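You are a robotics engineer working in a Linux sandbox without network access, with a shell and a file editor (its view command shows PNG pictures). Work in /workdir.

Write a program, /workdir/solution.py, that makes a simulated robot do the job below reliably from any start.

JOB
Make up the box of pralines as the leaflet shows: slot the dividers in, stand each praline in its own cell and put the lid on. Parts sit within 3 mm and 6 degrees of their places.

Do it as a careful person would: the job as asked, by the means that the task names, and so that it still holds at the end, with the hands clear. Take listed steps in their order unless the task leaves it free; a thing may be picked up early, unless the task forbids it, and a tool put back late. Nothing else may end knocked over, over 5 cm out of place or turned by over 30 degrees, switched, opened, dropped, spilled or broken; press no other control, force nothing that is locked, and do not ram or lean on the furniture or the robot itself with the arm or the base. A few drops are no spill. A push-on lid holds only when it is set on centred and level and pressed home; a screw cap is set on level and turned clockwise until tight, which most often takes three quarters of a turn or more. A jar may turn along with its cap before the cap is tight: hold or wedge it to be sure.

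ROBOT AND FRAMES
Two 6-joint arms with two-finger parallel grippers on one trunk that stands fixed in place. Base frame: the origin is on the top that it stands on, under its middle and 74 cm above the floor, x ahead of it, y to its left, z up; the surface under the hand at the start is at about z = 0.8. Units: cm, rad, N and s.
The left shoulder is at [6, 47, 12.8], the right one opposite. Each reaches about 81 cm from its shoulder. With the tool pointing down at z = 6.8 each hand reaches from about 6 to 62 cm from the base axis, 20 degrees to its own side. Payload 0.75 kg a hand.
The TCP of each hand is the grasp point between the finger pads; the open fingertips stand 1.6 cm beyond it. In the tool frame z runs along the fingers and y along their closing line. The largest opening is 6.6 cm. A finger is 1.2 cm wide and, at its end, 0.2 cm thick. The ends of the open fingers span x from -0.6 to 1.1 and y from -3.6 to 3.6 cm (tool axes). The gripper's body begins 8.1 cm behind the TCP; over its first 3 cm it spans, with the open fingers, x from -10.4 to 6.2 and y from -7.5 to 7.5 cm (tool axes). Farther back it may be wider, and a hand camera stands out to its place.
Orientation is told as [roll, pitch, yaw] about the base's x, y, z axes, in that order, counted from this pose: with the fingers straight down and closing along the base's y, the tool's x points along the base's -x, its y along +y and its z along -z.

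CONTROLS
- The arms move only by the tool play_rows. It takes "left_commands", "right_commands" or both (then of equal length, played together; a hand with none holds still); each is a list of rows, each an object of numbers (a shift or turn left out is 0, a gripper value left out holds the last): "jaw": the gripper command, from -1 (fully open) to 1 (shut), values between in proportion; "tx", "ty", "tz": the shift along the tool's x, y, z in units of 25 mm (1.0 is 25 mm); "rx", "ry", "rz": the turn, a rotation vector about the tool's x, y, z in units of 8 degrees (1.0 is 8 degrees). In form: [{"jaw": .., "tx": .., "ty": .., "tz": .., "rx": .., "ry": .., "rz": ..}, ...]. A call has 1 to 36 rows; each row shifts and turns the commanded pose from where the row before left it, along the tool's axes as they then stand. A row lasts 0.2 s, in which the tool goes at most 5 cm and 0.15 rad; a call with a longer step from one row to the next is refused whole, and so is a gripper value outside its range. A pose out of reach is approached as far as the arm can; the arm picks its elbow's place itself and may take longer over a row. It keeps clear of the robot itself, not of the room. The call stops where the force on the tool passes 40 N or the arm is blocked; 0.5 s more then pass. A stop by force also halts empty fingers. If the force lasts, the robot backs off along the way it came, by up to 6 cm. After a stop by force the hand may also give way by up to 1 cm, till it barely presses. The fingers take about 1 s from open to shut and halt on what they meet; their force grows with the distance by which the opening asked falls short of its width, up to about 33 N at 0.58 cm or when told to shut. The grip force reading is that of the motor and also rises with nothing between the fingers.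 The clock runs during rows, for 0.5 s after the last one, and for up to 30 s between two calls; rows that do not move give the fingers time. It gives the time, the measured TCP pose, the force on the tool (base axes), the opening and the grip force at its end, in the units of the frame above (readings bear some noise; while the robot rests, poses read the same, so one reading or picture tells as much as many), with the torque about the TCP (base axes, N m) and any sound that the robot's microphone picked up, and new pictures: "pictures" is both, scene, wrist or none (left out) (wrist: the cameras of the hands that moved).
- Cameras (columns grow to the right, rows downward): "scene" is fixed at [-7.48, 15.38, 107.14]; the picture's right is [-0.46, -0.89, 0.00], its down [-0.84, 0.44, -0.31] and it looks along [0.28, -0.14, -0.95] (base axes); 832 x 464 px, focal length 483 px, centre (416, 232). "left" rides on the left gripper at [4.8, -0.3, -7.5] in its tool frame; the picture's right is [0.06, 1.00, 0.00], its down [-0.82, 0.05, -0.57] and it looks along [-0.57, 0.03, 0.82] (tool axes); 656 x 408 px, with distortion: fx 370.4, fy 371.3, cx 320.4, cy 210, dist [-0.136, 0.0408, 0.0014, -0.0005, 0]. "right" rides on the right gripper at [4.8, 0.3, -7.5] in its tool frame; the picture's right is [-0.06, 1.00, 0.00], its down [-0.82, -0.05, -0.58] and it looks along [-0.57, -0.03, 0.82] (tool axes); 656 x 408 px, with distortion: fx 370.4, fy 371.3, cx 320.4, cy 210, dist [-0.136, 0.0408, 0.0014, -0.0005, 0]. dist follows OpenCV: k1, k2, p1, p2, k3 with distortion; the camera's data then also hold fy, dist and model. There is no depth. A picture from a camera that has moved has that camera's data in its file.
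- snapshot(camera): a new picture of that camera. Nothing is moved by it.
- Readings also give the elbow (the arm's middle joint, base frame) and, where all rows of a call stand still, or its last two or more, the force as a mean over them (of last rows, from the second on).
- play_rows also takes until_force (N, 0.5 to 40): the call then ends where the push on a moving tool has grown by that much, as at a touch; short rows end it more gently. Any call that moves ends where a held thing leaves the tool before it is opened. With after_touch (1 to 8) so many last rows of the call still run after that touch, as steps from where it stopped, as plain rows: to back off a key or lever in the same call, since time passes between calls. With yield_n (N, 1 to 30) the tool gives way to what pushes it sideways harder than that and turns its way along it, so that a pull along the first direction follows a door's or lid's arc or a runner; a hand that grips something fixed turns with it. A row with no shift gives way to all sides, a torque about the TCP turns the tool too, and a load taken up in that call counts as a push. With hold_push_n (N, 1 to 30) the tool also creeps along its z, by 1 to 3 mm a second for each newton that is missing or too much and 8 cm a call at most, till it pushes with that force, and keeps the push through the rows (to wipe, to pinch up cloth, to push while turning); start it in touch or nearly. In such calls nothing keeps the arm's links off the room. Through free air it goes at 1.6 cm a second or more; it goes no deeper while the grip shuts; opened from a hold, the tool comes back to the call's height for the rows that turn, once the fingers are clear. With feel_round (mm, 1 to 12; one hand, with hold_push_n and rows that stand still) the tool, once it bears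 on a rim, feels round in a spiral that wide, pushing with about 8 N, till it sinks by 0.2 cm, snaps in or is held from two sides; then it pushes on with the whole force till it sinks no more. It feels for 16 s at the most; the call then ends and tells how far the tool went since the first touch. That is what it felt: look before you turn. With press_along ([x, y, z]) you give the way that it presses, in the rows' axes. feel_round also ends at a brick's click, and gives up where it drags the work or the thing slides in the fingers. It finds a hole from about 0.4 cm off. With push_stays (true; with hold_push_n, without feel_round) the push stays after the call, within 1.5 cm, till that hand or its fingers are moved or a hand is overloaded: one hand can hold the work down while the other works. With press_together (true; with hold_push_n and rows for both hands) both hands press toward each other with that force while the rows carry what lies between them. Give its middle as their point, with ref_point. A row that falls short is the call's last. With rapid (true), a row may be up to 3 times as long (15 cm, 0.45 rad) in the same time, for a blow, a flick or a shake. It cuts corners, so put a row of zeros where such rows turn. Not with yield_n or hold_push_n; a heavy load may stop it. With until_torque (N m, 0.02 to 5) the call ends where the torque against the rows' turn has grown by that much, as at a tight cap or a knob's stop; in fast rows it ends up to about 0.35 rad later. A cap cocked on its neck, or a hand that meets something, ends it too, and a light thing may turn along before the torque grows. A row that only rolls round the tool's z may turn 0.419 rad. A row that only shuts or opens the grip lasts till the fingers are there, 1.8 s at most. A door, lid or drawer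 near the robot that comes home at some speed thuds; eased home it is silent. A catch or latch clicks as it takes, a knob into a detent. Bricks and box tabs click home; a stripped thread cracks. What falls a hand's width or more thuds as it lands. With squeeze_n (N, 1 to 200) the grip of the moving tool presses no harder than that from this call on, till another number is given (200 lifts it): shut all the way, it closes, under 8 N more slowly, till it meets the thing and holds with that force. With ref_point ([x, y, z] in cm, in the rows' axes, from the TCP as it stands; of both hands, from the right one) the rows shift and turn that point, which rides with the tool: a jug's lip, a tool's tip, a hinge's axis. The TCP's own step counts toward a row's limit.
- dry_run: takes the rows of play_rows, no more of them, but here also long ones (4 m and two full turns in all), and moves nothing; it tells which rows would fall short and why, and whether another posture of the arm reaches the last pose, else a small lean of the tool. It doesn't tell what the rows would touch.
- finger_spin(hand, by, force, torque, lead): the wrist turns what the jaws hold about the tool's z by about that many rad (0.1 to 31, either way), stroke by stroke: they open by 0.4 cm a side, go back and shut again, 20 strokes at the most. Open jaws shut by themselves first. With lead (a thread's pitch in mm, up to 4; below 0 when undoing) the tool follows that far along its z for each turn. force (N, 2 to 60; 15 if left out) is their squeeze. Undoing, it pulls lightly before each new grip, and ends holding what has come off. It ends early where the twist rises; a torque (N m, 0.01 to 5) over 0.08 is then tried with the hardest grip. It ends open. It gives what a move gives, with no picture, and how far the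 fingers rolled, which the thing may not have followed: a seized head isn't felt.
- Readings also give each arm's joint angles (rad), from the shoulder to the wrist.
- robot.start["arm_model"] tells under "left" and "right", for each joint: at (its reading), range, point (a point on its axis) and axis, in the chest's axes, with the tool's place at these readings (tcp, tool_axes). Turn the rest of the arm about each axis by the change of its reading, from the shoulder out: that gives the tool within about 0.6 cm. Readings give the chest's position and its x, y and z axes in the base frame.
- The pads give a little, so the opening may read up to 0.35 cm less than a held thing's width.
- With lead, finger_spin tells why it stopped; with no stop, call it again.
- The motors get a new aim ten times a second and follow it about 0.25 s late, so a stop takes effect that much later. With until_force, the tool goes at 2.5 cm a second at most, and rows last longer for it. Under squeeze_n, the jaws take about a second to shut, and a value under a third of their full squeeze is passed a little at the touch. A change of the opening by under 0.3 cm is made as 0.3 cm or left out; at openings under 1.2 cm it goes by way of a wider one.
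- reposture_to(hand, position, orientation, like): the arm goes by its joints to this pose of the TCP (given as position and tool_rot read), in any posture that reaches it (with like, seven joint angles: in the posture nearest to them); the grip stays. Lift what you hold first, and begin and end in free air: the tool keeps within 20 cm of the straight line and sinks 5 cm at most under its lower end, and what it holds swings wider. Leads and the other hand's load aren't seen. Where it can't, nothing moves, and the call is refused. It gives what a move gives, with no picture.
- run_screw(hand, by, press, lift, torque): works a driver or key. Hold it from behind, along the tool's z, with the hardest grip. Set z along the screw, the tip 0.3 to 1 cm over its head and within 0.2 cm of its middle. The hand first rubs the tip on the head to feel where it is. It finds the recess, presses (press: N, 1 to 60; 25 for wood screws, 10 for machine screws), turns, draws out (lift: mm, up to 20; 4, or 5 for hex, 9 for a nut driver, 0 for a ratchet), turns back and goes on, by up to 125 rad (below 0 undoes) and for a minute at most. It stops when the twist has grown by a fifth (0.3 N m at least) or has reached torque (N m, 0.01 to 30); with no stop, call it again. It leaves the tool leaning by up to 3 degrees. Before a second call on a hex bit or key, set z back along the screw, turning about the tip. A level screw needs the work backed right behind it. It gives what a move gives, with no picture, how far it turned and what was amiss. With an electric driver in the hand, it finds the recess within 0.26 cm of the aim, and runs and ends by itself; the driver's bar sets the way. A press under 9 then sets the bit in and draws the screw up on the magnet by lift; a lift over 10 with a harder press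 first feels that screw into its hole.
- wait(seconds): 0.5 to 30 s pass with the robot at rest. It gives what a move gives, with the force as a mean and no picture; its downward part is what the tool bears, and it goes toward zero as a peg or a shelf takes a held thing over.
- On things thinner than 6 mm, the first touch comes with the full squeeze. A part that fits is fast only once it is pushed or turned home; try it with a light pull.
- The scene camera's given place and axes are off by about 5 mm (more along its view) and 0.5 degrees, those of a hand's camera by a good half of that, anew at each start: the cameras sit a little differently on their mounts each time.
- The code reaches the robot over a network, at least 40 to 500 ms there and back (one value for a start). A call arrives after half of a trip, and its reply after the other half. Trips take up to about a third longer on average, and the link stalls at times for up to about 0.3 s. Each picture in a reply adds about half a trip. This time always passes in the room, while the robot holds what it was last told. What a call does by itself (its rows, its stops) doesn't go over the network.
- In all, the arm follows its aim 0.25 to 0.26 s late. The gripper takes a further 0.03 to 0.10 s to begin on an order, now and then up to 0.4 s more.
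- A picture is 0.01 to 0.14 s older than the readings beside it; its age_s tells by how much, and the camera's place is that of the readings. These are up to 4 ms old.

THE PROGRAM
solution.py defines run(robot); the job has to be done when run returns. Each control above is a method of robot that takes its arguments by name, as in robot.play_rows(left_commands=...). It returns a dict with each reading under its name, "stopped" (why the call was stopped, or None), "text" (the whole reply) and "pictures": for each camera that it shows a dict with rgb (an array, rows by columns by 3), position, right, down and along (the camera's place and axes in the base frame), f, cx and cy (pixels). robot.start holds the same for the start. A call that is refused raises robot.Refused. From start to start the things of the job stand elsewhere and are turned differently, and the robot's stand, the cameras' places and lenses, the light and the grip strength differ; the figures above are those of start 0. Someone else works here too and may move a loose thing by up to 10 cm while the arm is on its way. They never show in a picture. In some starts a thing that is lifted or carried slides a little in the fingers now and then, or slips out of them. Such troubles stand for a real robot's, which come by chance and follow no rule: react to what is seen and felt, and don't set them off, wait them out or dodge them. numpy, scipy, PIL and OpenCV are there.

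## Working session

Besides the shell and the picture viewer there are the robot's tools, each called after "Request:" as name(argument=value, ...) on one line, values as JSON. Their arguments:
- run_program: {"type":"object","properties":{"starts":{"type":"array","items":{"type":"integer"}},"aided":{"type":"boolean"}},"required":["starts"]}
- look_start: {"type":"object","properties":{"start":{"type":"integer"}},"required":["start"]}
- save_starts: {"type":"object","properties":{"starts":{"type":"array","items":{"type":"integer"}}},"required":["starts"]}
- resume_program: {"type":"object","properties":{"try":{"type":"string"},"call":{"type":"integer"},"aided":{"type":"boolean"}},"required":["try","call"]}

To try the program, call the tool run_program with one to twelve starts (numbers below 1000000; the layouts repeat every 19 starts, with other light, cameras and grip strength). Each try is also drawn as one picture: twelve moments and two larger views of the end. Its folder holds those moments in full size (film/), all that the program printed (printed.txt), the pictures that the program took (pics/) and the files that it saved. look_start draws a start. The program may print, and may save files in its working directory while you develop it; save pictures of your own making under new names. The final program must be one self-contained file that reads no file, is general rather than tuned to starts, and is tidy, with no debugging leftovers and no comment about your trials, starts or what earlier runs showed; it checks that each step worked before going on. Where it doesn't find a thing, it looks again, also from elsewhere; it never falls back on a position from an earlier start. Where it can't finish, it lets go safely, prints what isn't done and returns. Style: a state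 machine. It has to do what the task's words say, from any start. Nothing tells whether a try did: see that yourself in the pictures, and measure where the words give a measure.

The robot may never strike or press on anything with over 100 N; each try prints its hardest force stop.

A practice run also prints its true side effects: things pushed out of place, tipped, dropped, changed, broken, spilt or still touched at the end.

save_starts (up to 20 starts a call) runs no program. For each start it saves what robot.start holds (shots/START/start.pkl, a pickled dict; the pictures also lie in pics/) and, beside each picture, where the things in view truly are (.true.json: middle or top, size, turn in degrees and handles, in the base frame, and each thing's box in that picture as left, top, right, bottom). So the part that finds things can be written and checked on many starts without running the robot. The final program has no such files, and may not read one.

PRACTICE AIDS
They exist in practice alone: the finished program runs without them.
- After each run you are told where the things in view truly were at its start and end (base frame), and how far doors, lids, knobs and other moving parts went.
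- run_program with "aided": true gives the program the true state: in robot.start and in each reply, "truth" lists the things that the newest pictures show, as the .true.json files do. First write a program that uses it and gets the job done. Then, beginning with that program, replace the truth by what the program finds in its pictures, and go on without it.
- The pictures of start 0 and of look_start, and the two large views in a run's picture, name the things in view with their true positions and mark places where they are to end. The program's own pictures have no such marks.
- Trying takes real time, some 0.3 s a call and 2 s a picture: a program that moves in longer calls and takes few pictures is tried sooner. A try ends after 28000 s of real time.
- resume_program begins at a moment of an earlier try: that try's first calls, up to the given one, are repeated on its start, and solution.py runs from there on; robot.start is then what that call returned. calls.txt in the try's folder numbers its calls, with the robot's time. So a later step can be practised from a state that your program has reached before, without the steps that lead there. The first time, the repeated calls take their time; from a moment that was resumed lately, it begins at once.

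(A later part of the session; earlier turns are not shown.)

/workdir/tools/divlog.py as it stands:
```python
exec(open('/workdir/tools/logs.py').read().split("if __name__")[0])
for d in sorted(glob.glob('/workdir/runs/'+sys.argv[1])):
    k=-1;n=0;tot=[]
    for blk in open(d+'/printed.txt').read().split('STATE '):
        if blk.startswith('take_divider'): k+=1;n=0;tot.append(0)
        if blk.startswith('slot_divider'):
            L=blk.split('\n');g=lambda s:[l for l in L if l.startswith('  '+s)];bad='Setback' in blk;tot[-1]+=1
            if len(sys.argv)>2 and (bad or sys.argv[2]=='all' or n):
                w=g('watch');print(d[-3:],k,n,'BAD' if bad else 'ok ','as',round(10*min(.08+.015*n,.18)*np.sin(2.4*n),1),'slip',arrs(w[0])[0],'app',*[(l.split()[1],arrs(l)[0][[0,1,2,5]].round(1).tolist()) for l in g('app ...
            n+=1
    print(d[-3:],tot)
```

```bash
cd /workdir && sed -n 290,560p src/90_job.py; cat exp/cherry.py; cat src/15_debug.py
```

```text
        pictures = self.study(place, 12 if kind is LID else 7, arm)
        spotted = self.room.spot(pictures, self.seated())
        near = self.confirm(pictures, [thing for thing in spotted if distance(thing.place, place) < 6] + [Thing(kind, shift(*place))])
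        note("  expected", place)  #D
        self.thing = min((thing for thing in near if thing.kind is kind), key=lambda thing: distance(thing.place, place), default=None)
        if self.thing is None:
            self.thing = Thing(kind, shift(*place))
            arm.travel(arm.viewpoint(place, 32, 0, -0.25), 8.5)
            self.things = distinct([thing for thing in self.room.spot([arm.look()]) if distance(thing.place, place) > 2] + self.things)
            raise Setback(f"the {kind.name} is not where it was", self.choose)
        for cell, seat in self.free_seats(kind).items():
            if cell in PATTERN and stands_in(self.thing, seat):
                self.fill(cell)
                return self.choose
        self.things = distinct([self.thing] + near + self.things + [thing for thing in spotted if not self.room.at_box(thing.place)])
        plan = self.plan_move([arm]) or self.plan_move(self.arms)
        if plan is None:
            self.thing.merit = 0
            raise Setback(f"no way was found to move the {kind.name}", self.choose)
        self.plan = plan
        note("  plan", plan.arm.name, float(plan.cost), plan.cell, plan.goal[:3, 3], "open", float(plan.opening), np.degrees([tilt_of(plan.goal)]), [np.degrees(plan.arm.chain.to_polar(x @ plan.grip)[3:]) for x in (self.thing.pose, plan.goal)])  #D
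        return self.take

    def holds(self):
        return 1.5 < self.plan.arm.opening < 2 * self.thing.kind.body.radius + 0.6

    def take(self):
        arm, kind = self.plan.arm, self.thing.kind
        STATE["tag"] = f"take {kind.name}"  #D
        self.employ(arm)
        arm.open_to(self.plan.opening)
        arm.travel(shift(z=3) @ self.thing.pose @ self.plan.grip, 7.5)
        picture = self.look_at(arm, self.thing.place)
        seen = refine_body([picture], kind, [self.thing.pose], (0.3, 0.3, 0.05, 0.002, 0.002, 0.002 if kind in ROUND else 0.05))
        note("  before", len(LOG) - 1, float(seen.merit), mm(difference(seen.pose, self.thing.pose)))  #D
        LOG[-1]["extra"] = dict(kind=kind.name, pose=seen.pose)  #D
        if seen.merit < 0.5 * kind.least_merit:
            raise Setback(f"the {kind.name} has moved", self.inspect)
        pose = invert(picture.correction) @ seen.pose
        if kind is LID and self.lid_home is None:
            self.lid_home = stood_up(pose)
        arm.approach(pose @ self.plan.grip, 0.1, 3)
        arm.squeeze(kind.squeeze)
        note("  grip", arm.opening, arm.grip_force)  #D
        if not self.holds():
            arm.open_to(self.plan.opening)
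            arm.lift_off()
            raise Setback(f"the fingers missed the {kind.name}", self.inspect)
        self.grip = invert(pose) @ arm.pose
        self.grip = self.grip @ shift(y=invert(self.grip)[1, 3])
        self.grip[:3, :3] = self.plan.grip[:3, :3]
        arm.move(shift(z=3) @ arm.pose, speed=1)
        self.things = [thing for thing in self.things if thing is not self.thing]
        self.box_checked &= kind is LID or not self.room.at_box(self.thing.place)
        return self.put_lid if kind is LID else self.put

    def hover(self, rise, height, load=()):
        """Carry the thing to some way over its goal; give a picture of it, and its pose if it has not slid."""
        arm, kind = self.plan.arm, self.thing.kind
        test_drop(self, arm, rise, height, load)  #D
        if self.holds():
            arm.travel(shift(z=rise) @ self.plan.goal @ self.grip, height, 2.2, load)
        if not self.holds():
            arm.open_to(WIDEST)
            self.box_checked, self.lid_fell = False, kind is LID
            raise Setback(f"the {kind.name} slipped out of the fingers", self.survey)
        return arm.look(), arm.pose @ invert(self.grip)

    def turn_back(self):
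        """Change the plan so that the thing is set down where it came from."""
        self.plan.goal, self.plan.cell = shift(z=0.25) @ self.thing.pose, None
        raise Setback(f"the {self.thing.kind.name} has turned in the fingers")

    def put(self):
        """Lower the praline to the table, or as deep into its cell as the fingers fit between the dividers."""
        arm, kind, cell, goal = self.plan.arm, self.thing.kind, self.plan.cell, self.plan.goal
        STATE["tag"] = f"put {kind.name}"  #D
        picture, expected = self.hover(3, 8)
        held = refine_body([picture], kind, [expected], (0.06, 0.06, 0.3, 0.002, 0.002, 0.002))
        note("  held", picture.index, float(held.merit), arm.opening, mm(difference(held.pose, expected)))  #D
        LOG[-1]["extra"] = dict(kind=kind.name, pose=held.pose)  #D
        if cell and kind is not CHERRY and tilt_of(search_body([picture], kind, [held.place]).pose) > 0.25:
            self.turn_back()
        if held.merit > 0.35 * kind.least_merit:
            self.grip = invert(held.pose) @ arm.pose
        rise = max(0.1, self.room.least_rise(goal @ self.grip, arm.opening + 0.1))
        if cell:
            goal = self.see_box(picture, held) @ invert(self.room.box) @ goal
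        arm.approach(shift(z=rise + 0.45) @ goal @ self.grip, 0.06 if cell else 0.15)
        arm.move(shift(z=rise) @ goal @ self.grip, speed=0.25, trust=0)
        note("  down", float(rise), mm(difference(arm.pose, shift(z=rise) @ goal @ self.grip))[:3], arm.reply[f"{arm.name}_wrist_force"])  #D
        peek(arm, "low")  #D
        return self.release

    def put_lid(self):
        """Lower the lid straight onto the box, or onto the table, and press it lightly."""
        arm, goal = self.plan.arm, self.plan.goal
        STATE["tag"] = "put lid"  #D
        picture, expected = self.hover(4.5, 11, apply(invert(self.grip), LID_OUTLINE))
        held = refine_body([picture], LID, [expected @ turn(z=yaw) for yaw, in lattice((0.3, 0.05))], (0.15, 0.15, 0.15, 0.03, 0.03, 0.06), 0)
        note("  held", picture.index, float(held.merit), arm.opening, mm(difference(held.pose, expected)))  #D
        LOG[-1]["extra"] = dict(kind=LID.name, pose=held.pose)  #D
        slid = difference(held.pose, expected)
        if self.plan.cell and (held.merit < LID.least_merit or np.hypot(*slid[3:5]) > 0.09):
            self.turn_back()
        if held.merit > LID.least_merit:
            self.grip = invert(nudge(expected, slid * [1, 1, 1, 0, 0, 1])) @ arm.pose
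        if self.plan.cell:
            goal = self.see_box(picture) @ invert(self.room.box) @ goal
        arm.approach(shift(z=2.5) @ goal @ self.grip, origin=1.4 * UP)
        arm.move(shift(z=-0.25) @ goal @ self.grip, speed=0.3, trust=0)
        note("  lid", mm(difference(arm.pose, goal @ self.grip)), arm.reply[f"{arm.name}_wrist_force"])  #D
        return self.release

    def release(self):
        arm, kind, cell = self.plan.arm, self.thing.kind, self.plan.cell
        arm.open_to(arm.opening + (0.34 if cell in PATTERN else 1.2))
        peek(arm, "open")  #D
        arm.lift_off()
        if cell == ON_TOP:
            return self.check_lid
        if cell:
            self.fill(cell)
        else:
            self.things.append(Thing(kind, stood_up(self.plan.goal), SURE))
            self.lid_fell = False
            self.setbacks += 1
        return self.choose

    def check_cell(self):
        """See that a praline stands upright in the middle of its cell."""
        cell = self.unchecked[-1]
        kind, seat = PATTERN[cell], self.seat(cell)
        STATE["tag"] = f"check {kind.name}"  #D
        self.thing = search_body(self.study(seat[:3, 3]), kind, [seat[:3, 3]])
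        LOG[-1]["extra"] = dict(kind=kind.name, pose=self.thing.pose, cell=cell)  #D
        note("  CELL", kind.name, cell, len(LOG) - 1, float(self.thing.merit), mm(offset_from(seat, self.thing)), np.array(STATE["rival"]))  #D
        if stands_in(self.thing, seat) and not is_centred(self.thing, seat) and self.centrings < 6:
            return self.centre
        self.unchecked.pop()
        self.centrings = 0
        if not stands_in(self.thing, seat):
            self.filled.remove(cell)
            self.box_checked = False
            raise Setback(f"a {kind.name} does not stand in its cell", self.choose)
        self.askew = [other for other in self.askew if other != cell] + [cell] * (not is_centred(self.thing, seat, 0.29))
        return self.choose

    def centre(self):
        """Push a praline into the middle of its cell by closing the fingers on its top."""
        kind, seat = self.thing.kind, self.seat(self.unchecked[-1])
        STATE["tag"] = f"centre {kind.name}"  #D
        self.centrings += 1
        offset = offset_from(seat, self.thing)
        across = bearing(seat[:3, 0]) + bearing(offset) - (0 if kind in ROUND else wrap(bearing(offset), np.pi / 2))
        opening = kind.body.width(self.thing.pose, turn(z=across)[:3, 0]) + 2 * np.hypot(*offset[:2]) + 0.4
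        planner = Planner(self.room, self.arms, Thing(kind, seat), [])
        plan = best_plan(plan for arm in self.arms for plan in planner.pinches(arm, across, opening))
        if plan is None:
            return self.check_cell
        self.plan, arm = plan, plan.arm
        rise = self.room.least_rise(seat @ plan.grip, opening)
        self.employ(arm)
        arm.open_to(opening)
        arm.travel(shift(z=3) @ seat @ plan.grip, 8)
        arm.approach(invert(self.look_at(arm, seat[:3, 3]).correction) @ shift(z=rise) @ seat @ plan.grip, 0.06)
        peek(arm, "around")  #D
        arm.squeeze(kind.squeeze)
        note("  centre", arm.name, float(rise), arm.opening, arm.grip_force)  #D
        peek(arm, "pinched")  #D
        arm.open_to(arm.opening + 0.5)
        arm.lift_off()
        return self.check_cell

    def check_box(self):
        """See that all that was put into the box is still in its place, and that nothing else has got into it."""
        STATE["tag"] = "check box"  #D
        pictures = self.study(self.room.box[:3, 3] + RIM * UP, 12)
        spotted = [thing for thing in self.room.spot(pictures, self.seated()) if thing.kind is not LID and self.room.at_box(thing.place)]
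        self.things = distinct([Thing(stray.kind, stray.pose, SURE) for stray in self.confirm(pictures, spotted)] + self.things)
        for cell in self.filled:
            seen = search_body(pictures, PATTERN[cell], [self.seat(cell)[:3, 3]])
            note("  AUDIT", PATTERN[cell].name, cell, pictures[0].index, float(seen.merit), mm(offset_from(self.seat(cell), seen)), np.array(STATE["rival"]))  #D
            if not (stands_in(seen, self.seat(cell)) and is_centred(seen, self.seat(cell), 0.24)):
                self.unchecked.append(cell)
        self.box_checked = True
        return self.choose

    def check_lid(self):
        """See that the lid is down on the box, square and in the middle."""
        STATE["tag"] = "check lid"  #D
        seat = self.seat(ON_TOP)
        lid = search_body(self.study(seat[:3, 3], 12), LID, [seat[:3, 3]])
        note("  LID", len(LOG) - 3, float(lid.merit), mm(offset_from(seat, lid)), np.array(STATE["rival"]))  #D
        if stands_in(lid, seat) and is_centred(lid, seat, 0.24) and offset_from(seat, lid)[2] < 0.3:
            self.lid_on = True
            return None
        self.lid_fell = lid.merit < LID.least_merit or distance(lid.place, seat[:3, 3]) > 1
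        self.box_checked = not self.lid_fell
        self.things = [lid]
        raise Setback("the lid does not sit on the box", self.choose)

    def finish(self):
        """Set down what is still held, clear the hands and tell what is not done."""
        for arm in self.arms:
            try:
                if arm.taken_at is not None:
                    arm.travel(shift(z=0.3) @ arm.taken_at, 11, 2.2)
                    arm.open_to(arm.opening + 0.6)
                    arm.lift_off()
                self.park(arm)
            except Setback as setback:
                print(setback)
        missing = {"dividers not slotted in": len(DIVIDERS) - len(self.slotted), "pralines not in their cells": len(PATTERN) - len(self.filled),
                   "pralines not seen to be in the middle of their cells": len(set(self.unchecked + self.askew)), "lid not on": int(not self.lid_on)}
        print("Not done: " + "; ".join(f"{what}: {count}" for what, count in missing.items() if count) if any(missing.values()) else "The box is made up.")


def is_seated(divider, fit):
    offset = to_vector(invert(divider.in_box) @ fit.pose)
    return fit.share > 0.4 and offset[2] + abs(offset[3]) * divider.half_length < 0.22


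def offset_from(seat, thing):
    """How a thing is shifted and turned from a seat, leaving out turns that make no difference to it."""
    offset = to_vector(invert(seat) @ stood_up(thing.pose))
    offset[5] = 0 if thing.kind in ROUND else wrap(offset[5], np.pi if thing.kind is LID else np.pi / 2)
    return offset


def stands_in(thing, seat):
    return (thing.merit > 0.7 * thing.kind.least_merit and tilt_of(thing.pose) < UPRIGHT
            and np.linalg.norm(thing.place - seat[:3, 3]) < 1.1)


def is_centred(thing, seat, tolerance=0.2):
    offset = offset_from(seat, thing)
    return np.hypot(*offset[:2]) < tolerance and abs(offset[5]) < 0.3 * tolerance


def run(robot):
    robot = Spy(robot)  #D
    job = Job(robot)
    state, progress = job.set_up_cameras, 0
    while state and job.setbacks < PATIENCE:
        try:
            note("STATE", state.__name__, robot.calls, robot.clock)  #D
            state = state()
        except Setback as setback:
            print("Setback:", setback)
            state = setback.state or state
            job.setbacks += 1
        if job.progress() > progress:
            progress, job.setbacks = job.progress(), 0
    job.finish()
run = saving(run)  #D
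PEEK = False
class Exp(Job):
    count = 0
    def choose(self):
        if not self.free_seats(CHERRY):
            STATE["tag"] = "box views"
            for arm in self.arms: self.study(self.room.box[:3, 3] + RIM * UP, 12, arm)
            return None
        self.thing = max((t for t in self.things if t.kind is CHERRY), key=lambda t: t.merit, default=None)
        return self.inspect if self.thing else None
    def extra_views(self, arm, place):
        outward = bearing(place - arm.chain.shoulder); n = 0
        for twist, lean, back in ((0, -0.35, 7), (0.0, 0.6, 6), (1.3, 0.6, 6), (-1.3, 0.6, 6), (0, -0.2, 7)):
            pose = tool_at(place, outward + twist, lean) @ shift(1.0, 0, -back)
            if arm.chain.reaches(pose) and self.room.is_clear(pose) and n < 3:
                arm.travel(pose, 8.5); self.look_at(arm, place); n += 1
    def study(self, place, back=7, arm=None):
        self.count += 1; STATE["extra"] = dict(group=self.count, place=np.array(place))
        pictures = Job.study(self, place, back, arm)
        if back == 7: self.extra_views(pictures[0].arm, place)
        STATE["extra"] = {}
        return pictures
    def inspect(self):
        state = Job.inspect(self)
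        if state == self.take and tilt_of(self.thing.pose) < 1.2:
            self.thing.pose = stood_up(self.thing.pose); arm = self.plan.arm
            self.plan = self.plan_move([arm]) or self.plan_move(self.arms); arm = self.plan.arm
            if self.plan.cell and len(self.filled) % 2 == 0 and getattr(self, "tilted", -1) != len(self.filled):
                pl = Planner(self.room, self.arms, self.thing, []); outward = bearing(self.thing.place - arm.chain.shoulder)
                for twist in (0, 0.6, -0.6, 1.2, -1.2, 1.6, -1.6):
                    a, b = (pl.tool_on(self.thing.place, outward + twist, lean) for lean in (-0.4, 0.52))
                    if np.isfinite(pl.strain(arm, a) + pl.strain(arm, b)):
                        grip = invert(self.thing.pose) @ a; goal = b @ invert(grip); goal[:3, 3] = self.thing.place + 0.25 * UP
                        self.plan = Plan(0, arm, grip, 4.5, goal); self.tilted = len(self.filled); break
        return state
    def release(self):
        cell = self.plan.cell; state = Job.release(self)
        if cell:
            STATE["tag"] = "cell views"
            self.study(self.seat(cell)[:3, 3], 7, self.plan.arm)
            other = self.left if self.plan.arm is self.right else self.right
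            self.study(self.seat(cell)[:3, 3], 7, other)
            self.unchecked = []
        return state
Job0 = Job
_run = run
def run(robot):
    global Job
    class Maker:
        study, inspect, release = Job0.study, Job0.inspect, Job0.release
        def __new__(cls, robot): return Exp(robot)
    Job = Maker
    _run(robot)
import pickle, time
np.set_printoptions(suppress=True, linewidth=200, precision=2)
LOG = []
LAGS = []
STATE = dict(tag="", truth=None, extra={})
def note(*a):
    print(*[round(x, 2) if isinstance(x, float) else x for x in a], flush=True)
def record(picture):
    a = picture.arm
    picture.index = len(LOG)
    LOG.append(dict(tag=STATE["tag"], cam=a.name if a else "scene", data={k: v for k, v in picture.data.items() if k != "rgb"},
                    sum=int(picture.data["rgb"].sum()), joints=picture.joints, opening=picture.opening, truth=STATE["truth"],
                    errors=a.joint_errors.copy() if a else None, mount=a.mount.copy() if a else None, extra=dict(STATE["extra"])))
class Spy:
    def __init__(s, robot):
        s.robot = robot; s.start = robot.start; s.Refused = robot.Refused; s.calls = 0; s.clock = 0; STATE['spy'] = s
    def __getattr__(s, name):
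        def call(**k):
            r = getattr(s.robot, name)(**k); s.calls += 1
            if r.get("truth"): STATE["truth"] = r["truth"]
            s.clock = r.get("clock", s.clock)
            return r
        return call
    def save(s):
        pickle.dump(({k: v for k, v in s.start.items() if k != "pictures"}, LOG), open("log.pkl", "wb")); pickle.dump(LAGS, open("lags.pkl", "wb"))
def mm(v): return np.asarray(v) * np.repeat([10, 57.3], 3)
def saving(run):
    def wrapped(robot):
        try: run(robot)
        finally:
            STATE["spy"].save(); note("calls", STATE["spy"].calls, "clock", STATE["spy"].clock); print(" " * 3000)
    return wrapped
PEEK, DROPS = True, 0
def peek(arm, label):
    if PEEK and STATE["truth"] is not None:
        tag = STATE["tag"]; STATE["tag"] = f"peek {label} {tag}"; arm.look(); STATE["tag"] = tag
def test_drop(job, arm, rise, height, load):
    rng = STATE.setdefault("rng", np.random.default_rng(int(abs(job.robot.start["left_position"][0]) * 1000)))
    if not DROPS or not job.holds() or not job.plan.cell or rng.random() > (0.5 if len(load) else DROPS) or STATE.get("dropped", 0) >= 3 + bool(len(load)) or STATE.get("lid dropped"): return
    STATE["dropped"] = STATE.get("dropped", 0) + 1; STATE["lid dropped"] = bool(len(load))
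    a, b = arm.pose, shift(z=rise) @ job.plan.goal @ job.grip
    share = rng.choice([1, 1, rng.uniform(0.3, 1)])
    polar = arm.chain.to_polar(a) * (1 - share) + share * arm.chain.to_polar(b); polar[2] = max(polar[2], height)
    arm.travel(job.room.make_way(shift(*rng.uniform(-1.5, 1.5, 2)) @ arm.chain.from_polar(polar), load), height, 2.2, load)
    note("  TEST DROP", job.thing.kind.name, float(share), arm.pose[:3, 3])
    arm.open_to(WIDEST)
```

```bash
cd /workdir && cat src/60_room.py src/70_planning.py; cat tools/dev.py tools/pral.py tools/tr.py
```

```text
# ---------------------------------------------------------------- keeping clear

HAND_BODY = np.array([*product(np.linspace(-10.4, 6.2, 6), np.linspace(-7.5, 7.5, 5), (-8.1, -11.1)),
                      *product((-5, 0, 5), (-5, 0, 5), (-15, -19, -23)),
                      *product((-2.9, 1.8), (-6.5, 0, 6.5), (-5.5,)), (6.5, 0, -6.0)])
HAND = np.r_[HAND_BODY, [(0, y, z) for y in (-2, 2) for z in (-2.5, 1.5)]]
FINGER_END = np.array([(x, y, 1.55 - back) for back in (0, 0.15, 0.3, 0.5, 0.75, 1, 1.5, 2.2, 3)
                       for x in (-0.38 - 0.3 * back, 0.22, 0.8 + 0.19 * back) for y in (0, 0.2 + 0.44 * back)])
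TIPS = shift(0.22, 0, 1.55)  # the middle of the fingertips in the tool's frame
LEAFLET_LEAN, LEAFLET_WIDTH = np.radians(33), 41
POSTS = np.array([(0, 0, 3.5), (6, 47, 6.5), (6, -47, 6.5)])  # x, y and radius of the trunk and of the arms' feet


def finger_points(opening):
    """Points that the ends of both fingers pass as they close on a praline, in the tool's frame."""
    return np.concatenate([(FINGER_END + [0, half, 0]) * [1, side, 1] for half in np.arange(opening / 2, 0.7, -0.17) for side in (1, -1)])


def gap_between_hands(one, other):
    return np.linalg.norm(apply(one, HAND)[:, None] - apply(other, HAND), axis=2).min()


def on_map(chart, places):
    return sample(chart, ((np.asarray(places)[..., :2] - MAP[0, 0, :2]) / MAP_STEP)[..., ::-1])


def distances_to(mask):
    return MAP_STEP * cv2.distanceTransform((~mask).astype(np.uint8), cv2.DIST_L2, 5)


def distinct(things):
    """The things without those that lie where an earlier one does."""
    kept = []
    for thing in things:
        if all(distance(thing.place, other.place) > 2.2 for other in kept):
            kept.append(thing)
    return kept


class Room:
    """The table as seen in a set of pictures: where it is bare, and where the slab, the leaflet and the wall are."""

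    def __init__(self, pictures, box):
        self.box = box
        views = [(picture.arm, *picture.from_above(0.7)) for picture in pictures]
        bare, known = np.zeros((2, *MAP.shape[:2]), bool)
        for arm, rgb, seen in views:
            usual = np.median(np.concatenate([np.log(own[mask] + 4) for owner, own, mask in views if owner is arm]) @ [1, -1, 0])
            logs = cv2.GaussianBlur(np.log(rgb + 4), (0, 0), 0.8)
            bare |= seen & (logs @ [1, -1, 0] < min(usual, -0.06) + 0.05) & (logs @ [0, 1, -1] < 0.5) & (logs @ [0, 1, -1] > 0)
            known |= seen
        bulky = cv2.morphologyEx((known & ~bare).astype(np.uint8), cv2.MORPH_OPEN, np.ones((17, 17), np.uint8)) > 0
        self.gaps = distances_to(bulky) - distances_to(~bulky)
        self.elbow_room = distances_to(bulky | ~known)
        self.far_end = MAP[bare.sum(1) > 60, 0, 0].max()
        self.leaflet = self.find_leaflet()
        self.debug = bare, known, bulky  #D

    def find_leaflet(self):
        """The pose of the middle of the leaflet's foot: a strip of its width behind the box is covered, the rim of it is not."""
        probes = lattice((2, 1), (LEAFLET_WIDTH / 2 + 2, 1), (0, 1)) + [0.5, 0.5, 0]
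        weights = np.where((probes[:, 0] > 0) & (np.abs(probes[:, 1]) < LEAFLET_WIDTH / 2), 1, -1)
        trials = np.array([self.box @ on_table(x + 24, y, yaw) for x, y, yaw in lattice((10, 0.7), (16, 1), (0.28, 0.04))])
        covered = on_map(self.gaps, probes @ trials[:, :3, :3].swapaxes(1, 2) + trials[:, None, :3, 3]) < 0
        return trials[(covered @ weights).argmax()]

    def is_open(self, place):
        """Whether a loose thing may stand at a place, rather than it being part of the leaflet or of the wall."""
        x, y, _ = apply(invert(self.leaflet), place)
        return (x < -0.5 or abs(y) > LEAFLET_WIDTH / 2 + 1) and place[0] < self.far_end

    def at_box(self, place):
        """Whether a place is over the box or its holder."""
        return (np.abs(apply(invert(self.box), place))[:2] < (9.2, 11.2)).all()

    def is_free(self, points, margin):
        """Whether points keep off the leaflet, the wall and the robot's posts."""
        x, y, z = apply(invert(self.leaflet), points).T
        by_leaflet = (z * np.sin(LEAFLET_LEAN) - x * np.cos(LEAFLET_LEAN) < margin) & (np.abs(y) < LEAFLET_WIDTH / 2 + margin) & (z < 26)
        by_posts = np.linalg.norm(points[:, None, :2] - POSTS[:, :2], axis=2) < POSTS[:, 2] + margin
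        return not (by_leaflet.any() or by_posts.any() or points[:, 0].max() > self.far_end - margin)

    def is_clear(self, tool, margin=1.3):
        """Whether a hand keeps clear of the table, of bulky things and of all that stands up from it."""
        body = apply(tool, HAND_BODY)
        too_low = body[:, 2] < margin + RIM * (on_map(self.gaps, body) < 2.5)
        return not too_low.any() and self.is_free(np.r_[body, apply(tool, [(0, -4, 1.6), (0, 4, 1.6)])], margin)

    def make_way(self, tool, load):
        """A pose on a hand's way, drawn towards the middle of the table until the hand and its load are clear."""
        for _ in range(20):
            if self.is_clear(tool, 1.0) and (not len(load) or self.is_free(apply(tool, load), 3.0)):
                break
            tool = shift(0.6 * np.sign(self.box[0, 3] - tool[0, 3]), 0, 0.2) @ tool
        return tool

    def finger_room(self, tool, opening, others=()):
        """The least gap between the open hand and the table, the slab, the box and other pralines."""
        points = apply(tool, finger_points(opening))
        x, y, z = apply(invert(self.box), points).T
        to_walls = np.minimum(np.abs(wrap(x - PITCH / 2, PITCH)), np.abs(wrap(y, PITCH))) - 0.11
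        gap = np.min([points[:, 2], np.maximum(on_map(self.gaps, points), points[:, 2] - SLAB),
                      np.max([to_walls, z - RIM, np.abs(x) - 6.6, np.abs(y) - 8.6], 0)])
        for part, radius in ((points, 1.6), (apply(tool, HAND_BODY), 3.0)) if others else ():
            gap = min(gap, np.linalg.norm(part[:, None] - [other.place for other in others], axis=2).min() - radius)
        return gap

    def least_rise(self, tool, opening):
        """How much a tool has to be raised for its fingers to fit."""
        return next((rise for rise in np.arange(0, 2, 0.05) if self.finger_room(shift(z=rise) @ tool, opening) > 0.02), 2)

    def free_places(self, things):
        """Places on the bare table, and how far each is from the nearest thing."""
        places = MAP[::6, ::6].reshape(-1, 3)
        room = on_map(self.elbow_room, places)
        for thing in things:
            room = np.minimum(room, np.linalg.norm((places - thing.place)[:, :2], axis=1) - (11.5 if thing.kind is LID else 1.5))
        return places[room > 2.7], room[room > 2.7]

    def guesses(self, thing):
        """The places along the ray on which a thing was seen at which it could rest."""
        floors = [0, SLAB, 2.3, 3.2] if self.at_box(thing.place) else [0, SLAB]
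        return [thing.on_ray(floor + thing.kind.seat_height - FLOOR) for floor in floors]

    def is_loose(self, blob, picture, seated):
        """Whether a blob may be a loose thing. Pralines at the box count only in pictures that are anchored to it."""
        if blob.kind is LID or not self.at_box(blob.place):
            return self.is_open(blob.place)
        return picture.box is not None and all(
            distance(blob.on_ray(RIM), thing.place) > 1.3 for thing in seated if thing.kind is blob.kind)

    def spot(self, pictures, seated=()):
        """The lid and the pralines, but for those seated in their cells, as they show in pictures; the surest first."""
        found = []
        for picture in pictures:
            for blob in spot_blobs(picture, PRALINES, 1.9) + spot_blobs(picture, [LID], LID_HEIGHT + 1.15):
                if self.is_loose(blob, picture, seated):
                    turns = attitudes(blob.kind)[{LID: slice(None), LAYERED: slice(0, 11, 3)}.get(blob.kind, slice(0, 1))]
                    starts = np.concatenate([shift(*place) @ turns for place in self.guesses(blob)])
                    reach = round(170 / np.linalg.norm(blob.place - picture.pose[:3, 3]))
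                    poses, scores = fit_body([picture], blob.kind.body, starts, (0.5, 0.5, 0.1, 0.1, 0.1, 0.1),
                                             [max(2, int(reach * share)) for share in (1, 1, 0.7, 0.45, 0.3)])
                    if scores.max() > 1.5:
                        found.append(Thing(blob.kind, stood_up(poses[scores.argmax()]), blob.merit * scores.max(), blob.ray))
        return distinct(sorted(found, key=lambda thing: -thing.merit))
# ---------------------------------------------------------------- planning

LEANS = np.radians(np.arange(-36, 37, 9))
GRIP_PLAYS = (2.0, 1.2, 0.6)  # how much wider than a thing the fingers may come down on it


@dataclass(eq=False)
class Plan:
    """An arm's way to move a thing: the tool's pose in the thing's frame, and the pose in which the thing is to end."""
    cost: float
    arm: Arm
    grip: np.ndarray
    opening: float
    goal: np.ndarray
    cell: tuple = None


def cheapest(options):
    return min(options, key=lambda option: option[0], default=(np.inf, None, None))


class Planner:
    """Plans the next move of a thing: to a seat if it can, else upright or nearer by way of the table."""

    def __init__(self, room, arms, thing, others):
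        self.room, self.arms, self.thing, self.others = room, arms, thing, others
        self.standing = thing.kind is LID or tilt_of(thing.pose) < UPRIGHT
        self.astray = thing.kind is not LID and room.at_box(thing.place)

    def strain(self, arm, tool):
        """How awkward a pose is for an arm; infinite where it cannot work."""
        if not (arm.chain.reaches(shift(z=3) @ tool) and arm.chain.reaches(tool) and self.room.is_clear(tool)):
            return np.inf
        return np.sum((arm.chain.to_polar(tool)[3:] / [0.3, 0.3, 1.6]) ** 2) + 0.7 * max(0, 3.5 - arm.chain.slack(tool))

    def crowding(self, tool, opening):
        return 30 * max(0, 0.7 - self.room.finger_room(tool, opening, self.others)) ** 2

    def tool_on(self, place, yaw, lean):
        """The tool with its fingertips on the thing if its middle is at a place."""
        kind = self.thing.kind
        if self.standing:
            return tool_at(place + (kind.grip_height - kind.body.height / 2) * UP, yaw, lean) @ invert(TIPS)
        return tool_at(place, yaw, lean) @ shift(z=0.4) @ invert(TIPS)

    def fitted(self, tool):
        """How the fingers best fit round the thing, as cost, tool pose and opening; in the box they may have to stay high."""
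        width, options = self.thing.kind.body.width(self.thing.pose, tool[:3, 1]), []
        for play in GRIP_PLAYS:
            rise = self.room.least_rise(tool, width + play) if self.astray else 0
            raised = shift(z=rise) @ tool
            options.append((self.crowding(raised, width + play) + 1.2 * (2 - play) ** 2 + 25 * rise ** 2, raised, width + play))
        return cheapest(options)

    def grips(self, arm, lean):
        """The best grip at a lean for each way in which the thing then tilts, as cost, tool pose, opening and that tilt."""
        pose, found = self.thing.pose, {}
        step = np.pi / 12 if self.thing.kind in ROUND else np.pi / 2
        for yaw in bearing(pose[:3, 0] if self.standing else pose[:3, 2]) + np.arange(0, 2 * np.pi, step):
            tool = self.tool_on(self.thing.place, yaw, lean)
            strain = self.strain(arm, tool)
            if np.isfinite(strain):
                ahead, aside, upward = pose[:3, 2] @ turn(z=yaw)[:3, :3]
                tilt = 0 if self.standing else np.arctan2(ahead, upward) if abs(aside) < 0.3 else np.nan
                cost, tool, opening = self.fitted(tool)
                cost += strain + (0 if self.standing else 3 * abs(aside))
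                found.setdefault(str(np.sign(tilt)), []).append((cost, tool, opening, tilt))
        return [cheapest(options) for options in found.values()]

    def onto_seat(self, arm, tool, seats):
        """The best way to take the thing from a grip to one of some seats, as cost, its pose there and the cell."""
        kind, grip, options = self.thing.kind, invert(self.thing.pose) @ tool, []
        facing = turn(z=np.pi / 2 - bearing(tool[:3, 1])) @ self.thing.pose if kind in ROUND else np.eye(4)
        facing[:3, 3] = 0
        for (cell, seat), eighth in product(seats.items(), range(0, 8, 4 if kind is LID else 1 if kind in ROUND else 2)):
            goal = seat @ turn(z=eighth * np.pi / 4) @ facing
            far_side = 6 - arm.side * np.clip(seat[1, 3] - self.room.box[1, 3], -6, 6)
            options.append((self.strain(arm, shift(z=0.5) @ goal @ grip) + 0.3 * (eighth % 2 == 0) + 0.08 * far_side, goal, cell))
        return cheapest(options)

    def resting_places(self, arm, seats):
        """The few free places on the table from which the thing is best taken on, each with a cost."""
        def stretch(other, places):
            return np.maximum(np.linalg.norm((places - other.chain.shoulder)[..., :2], axis=-1) - 52, 0) ** 2 / 25

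        places, room = self.room.free_places(self.others)
        costs = 0.03 * np.linalg.norm(places - self.thing.place, axis=1)
        if self.standing:
            ends = np.array([seat[:3, 3] for seat in seats.values()])
            costs += 1.5 * np.maximum(4.5 - room, 0) + stretch(arm, places)
            costs += np.min([stretch(other, places) + stretch(other, ends).min() for other in self.arms], 0)
        else:
            costs += 0.7 * np.maximum(11 - room, 0) + (np.linalg.norm((places - arm.chain.shoulder)[:, :2], axis=1) - 37) ** 2 / 30
        return [(costs[k], places[k]) for k in np.argsort(costs)[:40:4]]

    def onto_table(self, arm, lean, places):
        """The best way to end with a lean at one of some places, as cost, place and yaw."""
        options = []
        for (cost, place), yaw in product(places, np.arange(0, 2 * np.pi, np.pi / 6)):
            if cost < cheapest(options)[0]:
                tool = self.tool_on(place + 1.3 * UP, yaw, lean)
                cost += self.strain(arm, tool)
                if tilt_of(self.thing.pose) > 1.8 and np.isfinite(cost):
                    cost += min(15, self.strain(arm, self.tool_on(place + 1.3 * UP, yaw, -lean)))
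                options.append((cost + self.crowding(tool, 3.9) if np.isfinite(cost) else cost, place, yaw))
        return cheapest(options)

    def plans(self, arm, seats):
        thing, places, ends = self.thing, None, {}
        for lean in LEANS[2:-1] if self.standing else LEANS:
            for cost, tool, opening, tilt in self.grips(arm, lean):
                grip = invert(thing.pose) @ tool
                if self.standing and not self.astray:
                    more, goal, cell = self.onto_seat(arm, tool, seats)
                    yield Plan(cost + more, arm, grip, opening, goal, cell)
                    if more < 3 or thing.kind is LID:
                        continue
                places = places or self.resting_places(arm, seats)
                for end in [lean] if self.standing or np.isnan(tilt) else LEANS:
                    if end not in ends:
                        ends[end] = self.onto_table(arm, end, places)
                    more, place, yaw = ends[end]
                    if np.isfinite(more):
                        goal = tool_at((0, 0, 0), yaw, end) @ invert(grip)
                        goal[:3, 3] = place + thing.kind.body.rest_height(goal) * UP
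                        yield Plan(cost + more + 4 + 30 * tilt_of(goal) * (not self.standing), arm, grip, opening, goal)

    def pinches(self, arm, across, opening):
        """Grips on the thing where it stands that close along a bearing."""
        for side, lean in product((-1, 1), LEANS[2:-1]):
            tool = self.tool_on(self.thing.place, across + side * np.pi / 2, lean)
            yield Plan(self.strain(arm, tool), arm, invert(self.thing.pose) @ tool, opening, self.thing.pose)


def best_plan(plans):
    return min((plan for plan in plans if np.isfinite(plan.cost)), key=lambda plan: plan.cost, default=None)
import sys,glob,pickle,time,os
sys.path.insert(0,'/workdir/tools')
for _p in sorted(glob.glob('/workdir/src/[0-9]*.py')):
    exec(compile(open(_p).read(),_p,'exec'))
from mont import mont
np.set_printoptions(suppress=True,linewidth=220,precision=2)
class FakeRobot:
    def __init__(s,st): s.start=st
def survey(n):
    st,rk,log=pickle.load(open(f'/workdir/runs/005_start{n}/log.pkl','rb'));rb=FakeRobot(st)
    arms={c:Arm(rb,c) for c in('left','right')};pics=[]
    for l in log:
        a=arms.get(l['cam'])
        if a:a.read(l['read'])
        p=Picture(l['pic'],a);p.tag=l['tag'];p.truth=l['truth'];pics.append(p)
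    return st,rk,arms,pics
def bgr(pic,g=.7): return np.ascontiguousarray((255*(np.clip(pic.rgb[...,::-1],0,255)/255.)**g).astype(np.uint8))
def dots(im,uv,col=(0,255,0),s=1,r=1):
    for u in uv: cv2.circle(im,tuple(np.round(((u+.5)*s-.5)*8).astype(int)),int(r*8),col,-1,cv2.LINE_AA,3)
    return im
def overlay(pic,shape,pose,s=1):
    im=cv2.resize(bgr(pic),None,fx=s,fy=s,interpolation=cv2.INTER_CUBIC)
    P,D=shape.visible_edges(pic,pose,.2)
    return dots(im,pic.project(apply(pose,P)),s=s,r=.8)[::-1,::-1].copy()
def load(run):
    """pictures of a run, lazily"""
    d=glob.glob(f'/workdir/runs/{run}')[0];st,log=pickle.load(open(d+'/log.pkl','rb'));rb=FakeRobot(st)
    files=sorted(glob.glob(d+'/pics/*.png'),key=lambda f:int(os.path.basename(f).split('_')[0]));files=[f for f in files if not os.path.basename(f).startswith('000')]
    import copy
    arms={c:Arm(rb,c) for c in('left','right')}
    def get(i,final=False):
        l=log[i];rgb=cv2.imread(files[i])[...,::-1].copy();assert int(rgb.sum())==l['sum'],(files[i],len(files),len(log))
        a=None
        if l['cam']!='scene':
            a=copy.copy(arms[l['cam']]);m=[x for x in log if x['cam']==l['cam']][-1] if final else l
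            a.joints=l['joints'];a.opening=l['opening'];a.joint_errors=m['errors'];a.mount=m['mount']
        p=Picture(dict(l['data'],rgb=rgb),a);p.tag=l['tag'];p.truth=l['truth'];p.extra=l['extra'];return p
    return st,log,get
def show(run,idx,cols=3,scale=.8,out='/workdir/v/a.png',box=None,g=.8):
    st,log,get=load(run);ims=[]
    for i in idx:
        p=get(i);im=bgr(p,g);im=im[::-1,::-1] if p.arm else im
        if box: im=im[box[1]:box[3],box[0]:box[2]]
        ims.append(np.ascontiguousarray(im))
    mont(ims,out,cols=cols,scale=scale,labels=[f"{i} {log[i]['tag']}" for i in idx])
exec(open('/workdir/tools/dev.py').read())
KN={k.name.split()[0]:k for k in PRALINES}
def close_pics():
    f='/workdir/close_pics.pkl'
    out=[];cache={}
    for run,i,t in pickle.load(open('/workdir/close.pkl','rb')):
        if 'lid' in t['name']: continue
        if run not in cache: cache[run]=load(run)
        out.append((run,i,t,cache[run][2]))
    return out
def guess_centre(p,t):
    """pixel of the colour blob nearest to the true place"""
    u=p.pixels(np.array(t['centre']));k=t['name'].split()[0];T=p.tones
    ch={'dark':-T[...,1]*1.5+T[...,0]*.7,'cherry':T[...,0]-T[...,1],'pistachio':T[...,1]-T[...,2],'layered':T[...,1]*.8+T[...,0]*.5-T[...,2]*1.15}[k]
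    r=1.4*370/np.linalg.norm(p.pose[:3,3]-t['centre']);n=int(1.4*r);Y,X=np.mgrid[-n:n+1,-n:n+1];d=np.hypot(X,Y)
    K=(d<.95*r)/(d<.95*r).sum()-((d>1.05*r)&(d<1.4*r))/((d>1.05*r)&(d<1.4*r)).sum()
    s=cv2.filter2D(ch,-1,K.astype(np.float32));Y,X=np.mgrid[:s.shape[0],:s.shape[1]];s[np.hypot(X-u[0],Y-u[1])>50]=-9
    return np.array(np.unravel_index(s.argmax(),s.shape)[::-1],float)
def tilts(n=150):
    k=np.arange(n)+.5;th=np.arccos(1-2*k/n);ph=k*2.39996
    return np.array([np.eye(4),turn(x=np.pi)]+[turn(z=b)@turn(y=a) for a,b in zip(th,ph)])
def deg(pose): return int(round(np.degrees(tilt_of(pose))))
def draw(p,kind,pose,half=62,s=3,g=.7):
    rel=invert(p.pose)@pose;tr,pc=kind.visible(pose[None],p.pose[:3,3]);uv=p.project(apply(rel,kind.points[pc]))
    u=p.project(rel[:3,3]).round().astype(int);u=np.clip(u,0,p.size)
    im=cv2.copyMakeBorder(bgr(p,g),120,120,120,120,cv2.BORDER_CONSTANT)[u[1]+120-half:u[1]+120+half,u[0]+120-half:u[0]+120+half]
    im=cv2.resize(im,None,fx=s,fy=s,interpolation=cv2.INTER_CUBIC)
    return np.ascontiguousarray(dots(im,uv-u+half,(255,255,0),s,1)[::-1,::-1])

def groups():
    G={}
    for run,i,t,get in close_pics(): G.setdefault((run,t['name'].split()[0],tuple(t['centre']),t['tilt']),[]).append((i,t,get))
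    return G

def all_truth(st,log):
    T={}
    for l in [dict(truth=st.get('truth'))]+log:
        for t in l['truth'] or []:
            if 'divider' not in t['name']: T[t['name'],round(t['centre'][0]),round(t['centre'][1])]=t
    return list(T.values())
RUNS=['016_start25','016_start20','016_start22','016_start26','016_start36','017_start30','017_start37','017_start56']
exec(open('/workdir/tools/logs.py').read().split("if __name__")[0])
d='/workdir/runs/'+sys.argv[1];st,log=load(d);a,b=map(int,sys.argv[3:5]);on=False
for l in open(d+'/printed.txt'):
    m=re.match(r'  (confirm|before|held) (\d+)',l)
    if m: i=int(m[2]);on=a<=i<=b
    if on and not re.match('  (locate|AUDIT|expected)|STATE',l):
        extra=''
        if m:
            c=log[i]['data'];T=[t for t in log[i]['truth'] or [] if sys.argv[2] in t['name']];T.sort(key=lambda t:np.linalg.norm(np.array(t['centre'])-c['position']))
            extra=f" TRUE {T[0]['centre']} {T[0]['tilt']}" if T else ''
        print(re.sub(r'array|\s+(?=\s)','',l.rstrip())[:190]+extra)
```

```bash
cd /workdir && python tools/tr.py 021_start132 cherry 0 1000 | head -70; tail -c 3400 runs/021_start132/printed.txt | head -c 400; python tools/divlog.py '021*' bad | tail -30
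```

```text
 confirm 59 [('ch', 3.7, ([16.73, -4.43, 1.01]), 178)] TRUE [19.7, 4.5, 1.3] 0
 plan left 82.2 None [ 8. 13.5 1.3] open 4.77 [115.69] [([ 32.82, 14.8 , -65.72]), ([ 12.19, -24.09, 26.83])]
 before 65 3.76 [-1.01 -0.36 -0.15 0.01 -0.01 0. ] TRUE [17.0, -4.4, 1.3] 180
 approach 2 [ 0.04 -0.04 0.48 -0.07 0.21 -0.19]
 grip 2.65 1.5
 held 66 2.36 2.65 [-0.07 0.25 -0.42 0.01 0.01 -0.01] TRUE [8.2, 13.0, 4.3] 117
 approach 1 [-0.9 0.73 0.04 0.26 -0.16 -0.13]
 down 0.1 [ 0.22 -0.09 0.24] [0.7, -1.4, 6.0]
 confirm 67 [('ch', 3.3, ([ 8.31, 13.19, 1.38]), 120)] TRUE [8.3, 13.0, 1.3] 123
 plan left 48.13 None [ 8. 13.5 1.48] open 4.77 [66.43] [([-10.91, 24.7 , 23.83]), ([ 12.19, -24.09, 26.83])]
 before 72 2.55 [ 0.39 -0.32 -0.29 0.01 0.01 -0. ] TRUE [8.3, 13.0, 1.3] 123
 approach 1 [-0.36 0.34 -1.26 -0.19 0.29 -0.25]
 grip 2.56 3.6
 held 73 1.44 2.56 [ 0.11 -0.22 -0.93 0.02 0.01 0. ] TRUE [8.1, 13.1, 4.4] 68
 approach 1 [-0.39 0.76 -0.74 0.42 -0.06 -0.37]
 down 0.1 [ 0.48 -0.2 0.19] [-0.7, -0.8, 6.7]
 confirm 74 [('ch', 3.2, ([ 8.95, 12.15, 1.44]), 122)] TRUE [8.9, 11.9, 1.4] 124
 plan left 49.06 None [ 8. 13.5 1.48] open 4.76 [68.13] [([-12.26, 24.06, 27.01]), ([ 12.19, -24.09, 26.83])]
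 before 79 2.58 [ 0.27 -0.41 -0.4 -0. 0. -0.01] TRUE [8.9, 11.9, 1.4] 124
 approach 1 [-0.09 0.42 0.79 -0.14 0.14 -0.36]
 grip 2.62 1.5
 held 80 1.51 2.63 [ 0.26 -0.57 -1.32 -0.02 -0.01 -0. ] TRUE [8.2, 13.0, 4.5] 69
 approach 1 [-0.51 1.26 -1.27 -0.03 -0.05 -0.11]
 down 0.1 [ 0.45 -0.59 0.22] [0.5, -1.2, 3.9]
 confirm 81 [('ch', 3.4, ([ 8.97, 12.11, 1.46]), 122)] TRUE [8.9, 11.9, 1.4] 124
 plan left 49.12 None [ 8. 13.5 1.48] open 4.76 [68.23] [([-12.44, 23.96, 27.44]), ([ 12.19, -24.09, 26.83])]
 before 86 2.37 [ 0.38 -0.55 -0.45 -0. 0. -0.01] TRUE [8.9, 11.9, 1.4] 124
 approach 1 [ 0.18 0.85 -0.22 0.11 -0.01 -0.31]
 grip 2.65 1.9
 held 87 1.27 2.56 [ 0.28 -0.64 -1.66 -0.01 -0.01 0. ] TRUE [8.0, 13.0, 4.4] 68
 approach 1 [-0.27 0.89 -0.7 0.1 -0.1 0.07]
 down 0.1 [ 1.23 -0.69 1.09] [0.0, -1.5, 5.5]
 confirm 88 [('ch', 3.1, ([ 9.02, 12.11, 1.37]), 121)] TRUE [9.0, 11.9, 1.3] 123
 plan left 48.72 None [ 8. 13.5 1.48] open 4.77 [67.47] [([-12.18, 24.1 , 26.81]), ([ 12.19, -24.09, 26.83])]
 before 93 2.73 [ 0.07 -0.24 -0.49 -0. 0. -0.01] TRUE [9.0, 11.9, 1.3] 123
 approach 1 [ 0.56 0.93 -0.32 0.27 -0. 0.01]
 grip 2.58 3.0
 held 94 1.54 2.58 [ 0.16 -0.2 -0.3 0.01 0. 0. ] TRUE [8.1, 13.1, 4.7] 69
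 approach 1 [-1.19 -0. -1.05 0.27 0.3 0.08]
 down 0.1 [ 0.92 -0.29 0.08] [0.0, -1.4, 6.5]
 confirm 95 [('ch', 3.3, ([ 9. , 12.19, 1.4 ]), 121)] TRUE [9.0, 12.0, 1.3] 123
 plan left 48.63 None [ 8. 13.5 1.48] open 4.77 [67.3] [([-12.57, 23.9 , 27.74]), ([ 12.19, -24.09, 26.83])]
 before 100 2.55 [ 0.5 -0.66 -0.33 -0. 0. -0.01] TRUE [9.0, 12.0, 1.3] 123
 approach 1 [ 0.89 0.58 0.07 -0.08 0.09 -0.24]
 grip 2.51 8.8
 held 101 1.64 2.53 [ 0.25 -0.37 -1.21 0. 0. -0. ] TRUE [8.1, 12.9, 4.4] 69
 approach 1 [-1.22 1.01 0.1 0.18 0.23 -0.21]
 down 0.1 [ 1.09 -0.02 0.49] [0.0, -1.9, 5.4]
 confirm 102 [('ch', 3.3, ([ 9.04, 12.18, 1.4 ]), 121)] TRUE [9.0, 12.0, 1.3] 123
 plan left 48.49 None [ 8. 13.5 1.48] open 4.77 [67.03] [([-12.5 , 23.93, 27.58]), ([ 12.19, -24.09, 26.83])]
 before 107 2.28 [ 0.7 -0.64 -0.32 -0. 0. -0.01] TRUE [9.0, 12.0, 1.3] 123
 approach 1 [ 0.28 -0.01 0.63 -0.04 0. -0.26]
 grip 2.58 3.1
 held 108 1.75 2.56 [ 0.21 -0.26 -0.97 0. 0. -0. ] TRUE [8.1, 12.9, 4.5] 68
 approach 1 [ 0.48 0.98 -0.96 0.12 -0.17 -0.29]
 down 0.1 [ 0.53 -0.33 0.52] [-1.6, -0.7, 5.4]
 confirm 109 [('ch', 3.2, ([ 8.92, 12.14, 1.4 ]), 121)] TRUE [8.9, 11.9, 1.3] 123
 plan left 48.52 None [ 8. 13.5 1.48] open 4.76 [67.1] [([-12.2 , 24.09, 26.86]), ([ 12.19, -24.09, 26.83])]
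 before 114 1.99 [ 0.2 -0.53 -0.39 -0. 0. -0.01] TRUE [8.9, 11.9, 1.3] 123
 approach 1 [ 0.54 0.87 -0.27 0.2 0.01 -0.02]
 grip 2.56 2.6
 held 115 1.51 2.56 [ 0.28 -0.34 -0.54 0. 0. -0. ] TRUE [8.2, 13.0, 4.6] 68
 approach 2 [-0.03 1.14 -0.11 0.36 -0.08 0.16]
 down 0.1 [ 0.11 -0.67 0.07] [-0.4, -1.0, 6.7]
 confirm 116 [('ch', 3.3, ([ 8.88, 12.1 , 1.42]), 121)] TRUE [8.9, 11.9, 1.3] 123
 plan left 48.52 None [ 8. 13.5 1.48] open 4.76 [67.09] [([-12.37, 24. , 27.27]), ([ 12.19, -24.09, 26.83])]
 before 121 2.01 [ 0.54 -0.79 -0.36 -0. 0. -0.01] TRUE [8.9, 11.9, 1.3] 123
 approach 2 [-0.06 0.83 -0.52 0.24 -0.03 -0.06]
 grip 2.56 3.6
 held 122 1.51 2.56 [ 0.2 -0.28 -1.4 -0.02 -0.01 -0. ] TRUE [8.0, 13.1, 4.3] 67
226 1.97 [ 0.23 -0.36 -0.46 -0.    0.   -0.01]
  approach 1 [ 0.13  0.54  0.24  0.05 -0.08 -0.27]
  grip 2.51 3.6
STATE put 771 2151.6
  held 227 1.35 2.51 [ 0.13 -0.23 -1.22  0.    0.   -0.  ]
  approach 1 [-0.8  -0.43 -0.72  0.03  0.26  0.03]
  down 0.1 [-0.2  -0.52 -0.46] [-0.3, -1.4, 5.3]
STATE release 775 2162.5
Not done: pralines not in their cells: 12; lid not on: 1
calls 779 clock 2175.4
 117 3 0 BAD as 0.0 slip [ 0.1 -0.3 -0. ] app ('3', [-0.3, -0.2, -0.3, 0.3]) P2[-1.1  1.   1.2]6 P3[-0.7 -1.1  7. ]6 P4[-0.9 -1.4 11.5  0.1  0.5  0.2]6
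117 3 1 BAD as 0.6 slip [0.9 0.5 5. ] app ('1', [-0.5, 0.2, -0.9, -0.1]) P2[-0.7  0.6  0.8]5 P3[-0.2 -1.6  6.9]5 P4[-0.6 -2.  11.4 -0.1  0.9 -0. ]5
117 3 2 BAD as -1.1 slip [1.5 0.9 4.6] app ('1', [0.1, -0.6, -0.6, -0.1]) P2[-0.5  1.1  3. ]7 P3[-1.1 -1.2 10.8]11 P4[-1.6 -1.7 15.2 -0.6  1.3  0.2]11
117 3 3 ok  as 1.0 slip [0.3 0.5 1.3] app ('2', [-0.5, 0.6, -0.1, -0.1]) P2[-0.9  1.3  1.7]6 P3[ 1.2 -0.  -0.4]-3 P4[ 0.8 -0.2 -1.2 -0.2  0.2 -0. ]11 W0.92[ 0.1  0.3 -0.5]
117 [1, 1, 1, 4, 1]
120 1 0 BAD as 0.0 slip [0.2 0.9 0.2] app ('2', [0.2, 0.7, -1.8, -0.1]) P2[ 0.5 -1.6  2.9]6 P3[-0.1 -3.4  4.9]3 P4[ 0.1 -4.   9.2 -0.8 -0.5 -0.3]3
120 1 1 BAD as 0.6 slip [-0.7 -0.1 -5.6] app ('4', [0.5, -0.4, -2.3, -0.2]) P2[0.9 0.8 3.4]5 P3[ 1.5 -1.5  8. ]7 P4[ 1.7 -2.  12.4 -0.7 -0.3 -0.3]7
120 1 2 BAD as -1.1 slip [0.4 1.1 3.7] app ('2', [0.5, -0.5, 0.3, 0.0]) P2[1.1 0.2 2.5]5 P3[ 0.1 -0.6 -1.3]-2 P4[ 0.5 -1.1  1.  -1.  -0.3  0.1]8 W0.9[-0.9  1.4 -1.3]
120 1 3 ok  as 1.0 slip [0.3 0.7 0.1] app ('1', [0.4, 0.2, -0.5, 0.0]) P2[0.1 0.6 1.4]8 P3[ 0.5 -0.4  0.9]0 P4[ 0.7 -1.3 -1.2 -0.7 -0.1  0.2]11 W0.86[-1.3 -0.  -0.3]
120 3 0 BAD as 0.0 slip [ 0.  -0.5 -0. ] app ('4', [0.6, -0.2, -0.6, 0.1]) P2[-1.9  3.3  1.7]8 P3[-1.  -1.6  8.1]7 P4[-1.4 -1.9 12.6  0.   0.7  0.6]7
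120 3 1 ok  as 0.6 slip [0.5 0.1 3.2] app ('4', [-0.2, 0.6, -0.8, -0.1]) P2[0.1 0.6 0.9]5 P3[ 1.8 -0.6 -1.7]-3 P4[ 1.5 -1.2 -1.7 -0.1  0.2  0.2]10 W0.95[-0.   0.3 -0.5]
120 [1, 4, 1, 2, 1]
125 [1, 1, 1, 1, 1]
132 1 0 BAD as 0.0 slip [0.3 1.  0.1] app ('2', [0.2, 0.5, -1.2, 0.1]) P2[0.8 1.5 1.3]6 P3[ 0.7 -0.7  7.5]8 P4[ 0.9 -1.  12.   0.  -0.2 -0.2]8
132 1 1 ok  as 0.6 slip [1.  1.5 3.2] app ('1', [-0.6, 0.0, -0.3, -0.2]) P2[-0.1  1.3 -0.1]5 P3[ 0.4  0.3 -0.8]-2 P4[ 0.1 -0.4 -0.8 -0.   0.  -0.1]11 W0.91[ 0.3 -0.2 -0. ]
132 3 0 BAD as 0.0 slip [-0.5 -0.8  0. ] app ('1', [0.7, -0.5, -1.6, -0.4]) P2[-0.6  2.  -1.5]6 P3[-0.5 -0.3  7.2]8 P4[-0.8 -0.7 11.7 -0.2  0.8  0.3]8
132 3 1 BAD as 0.6 slip [0.8 0.3 4.8] app ('1', [-0.4, 0.2, -0.6, -0.1]) P2[-0.8  0.7  0.2]6 P3[-0.9 -1.5  7.2]8 P4[-1.2 -1.9 11.7 -0.2  0.8  0.3]8
132 3 2 ok  as -1.1 slip [1.2 0.9 4.5] app ('4', [0.1, -0.2, 1.4, 0.2]) P2[ 0.1  0.7 -0.5]5 P3[-0.2  0.6 -1.4]-2 P4[-1.   0.1 -0.8 -0.1  0.1 -0.2]10 W0.95[ 0.1  0.  -0.1]
132 [1, 2, 1, 3, 1]Exception ignored on flushing sys.stdout:
BrokenPipeError: [Errno 32] Broken pipe
```

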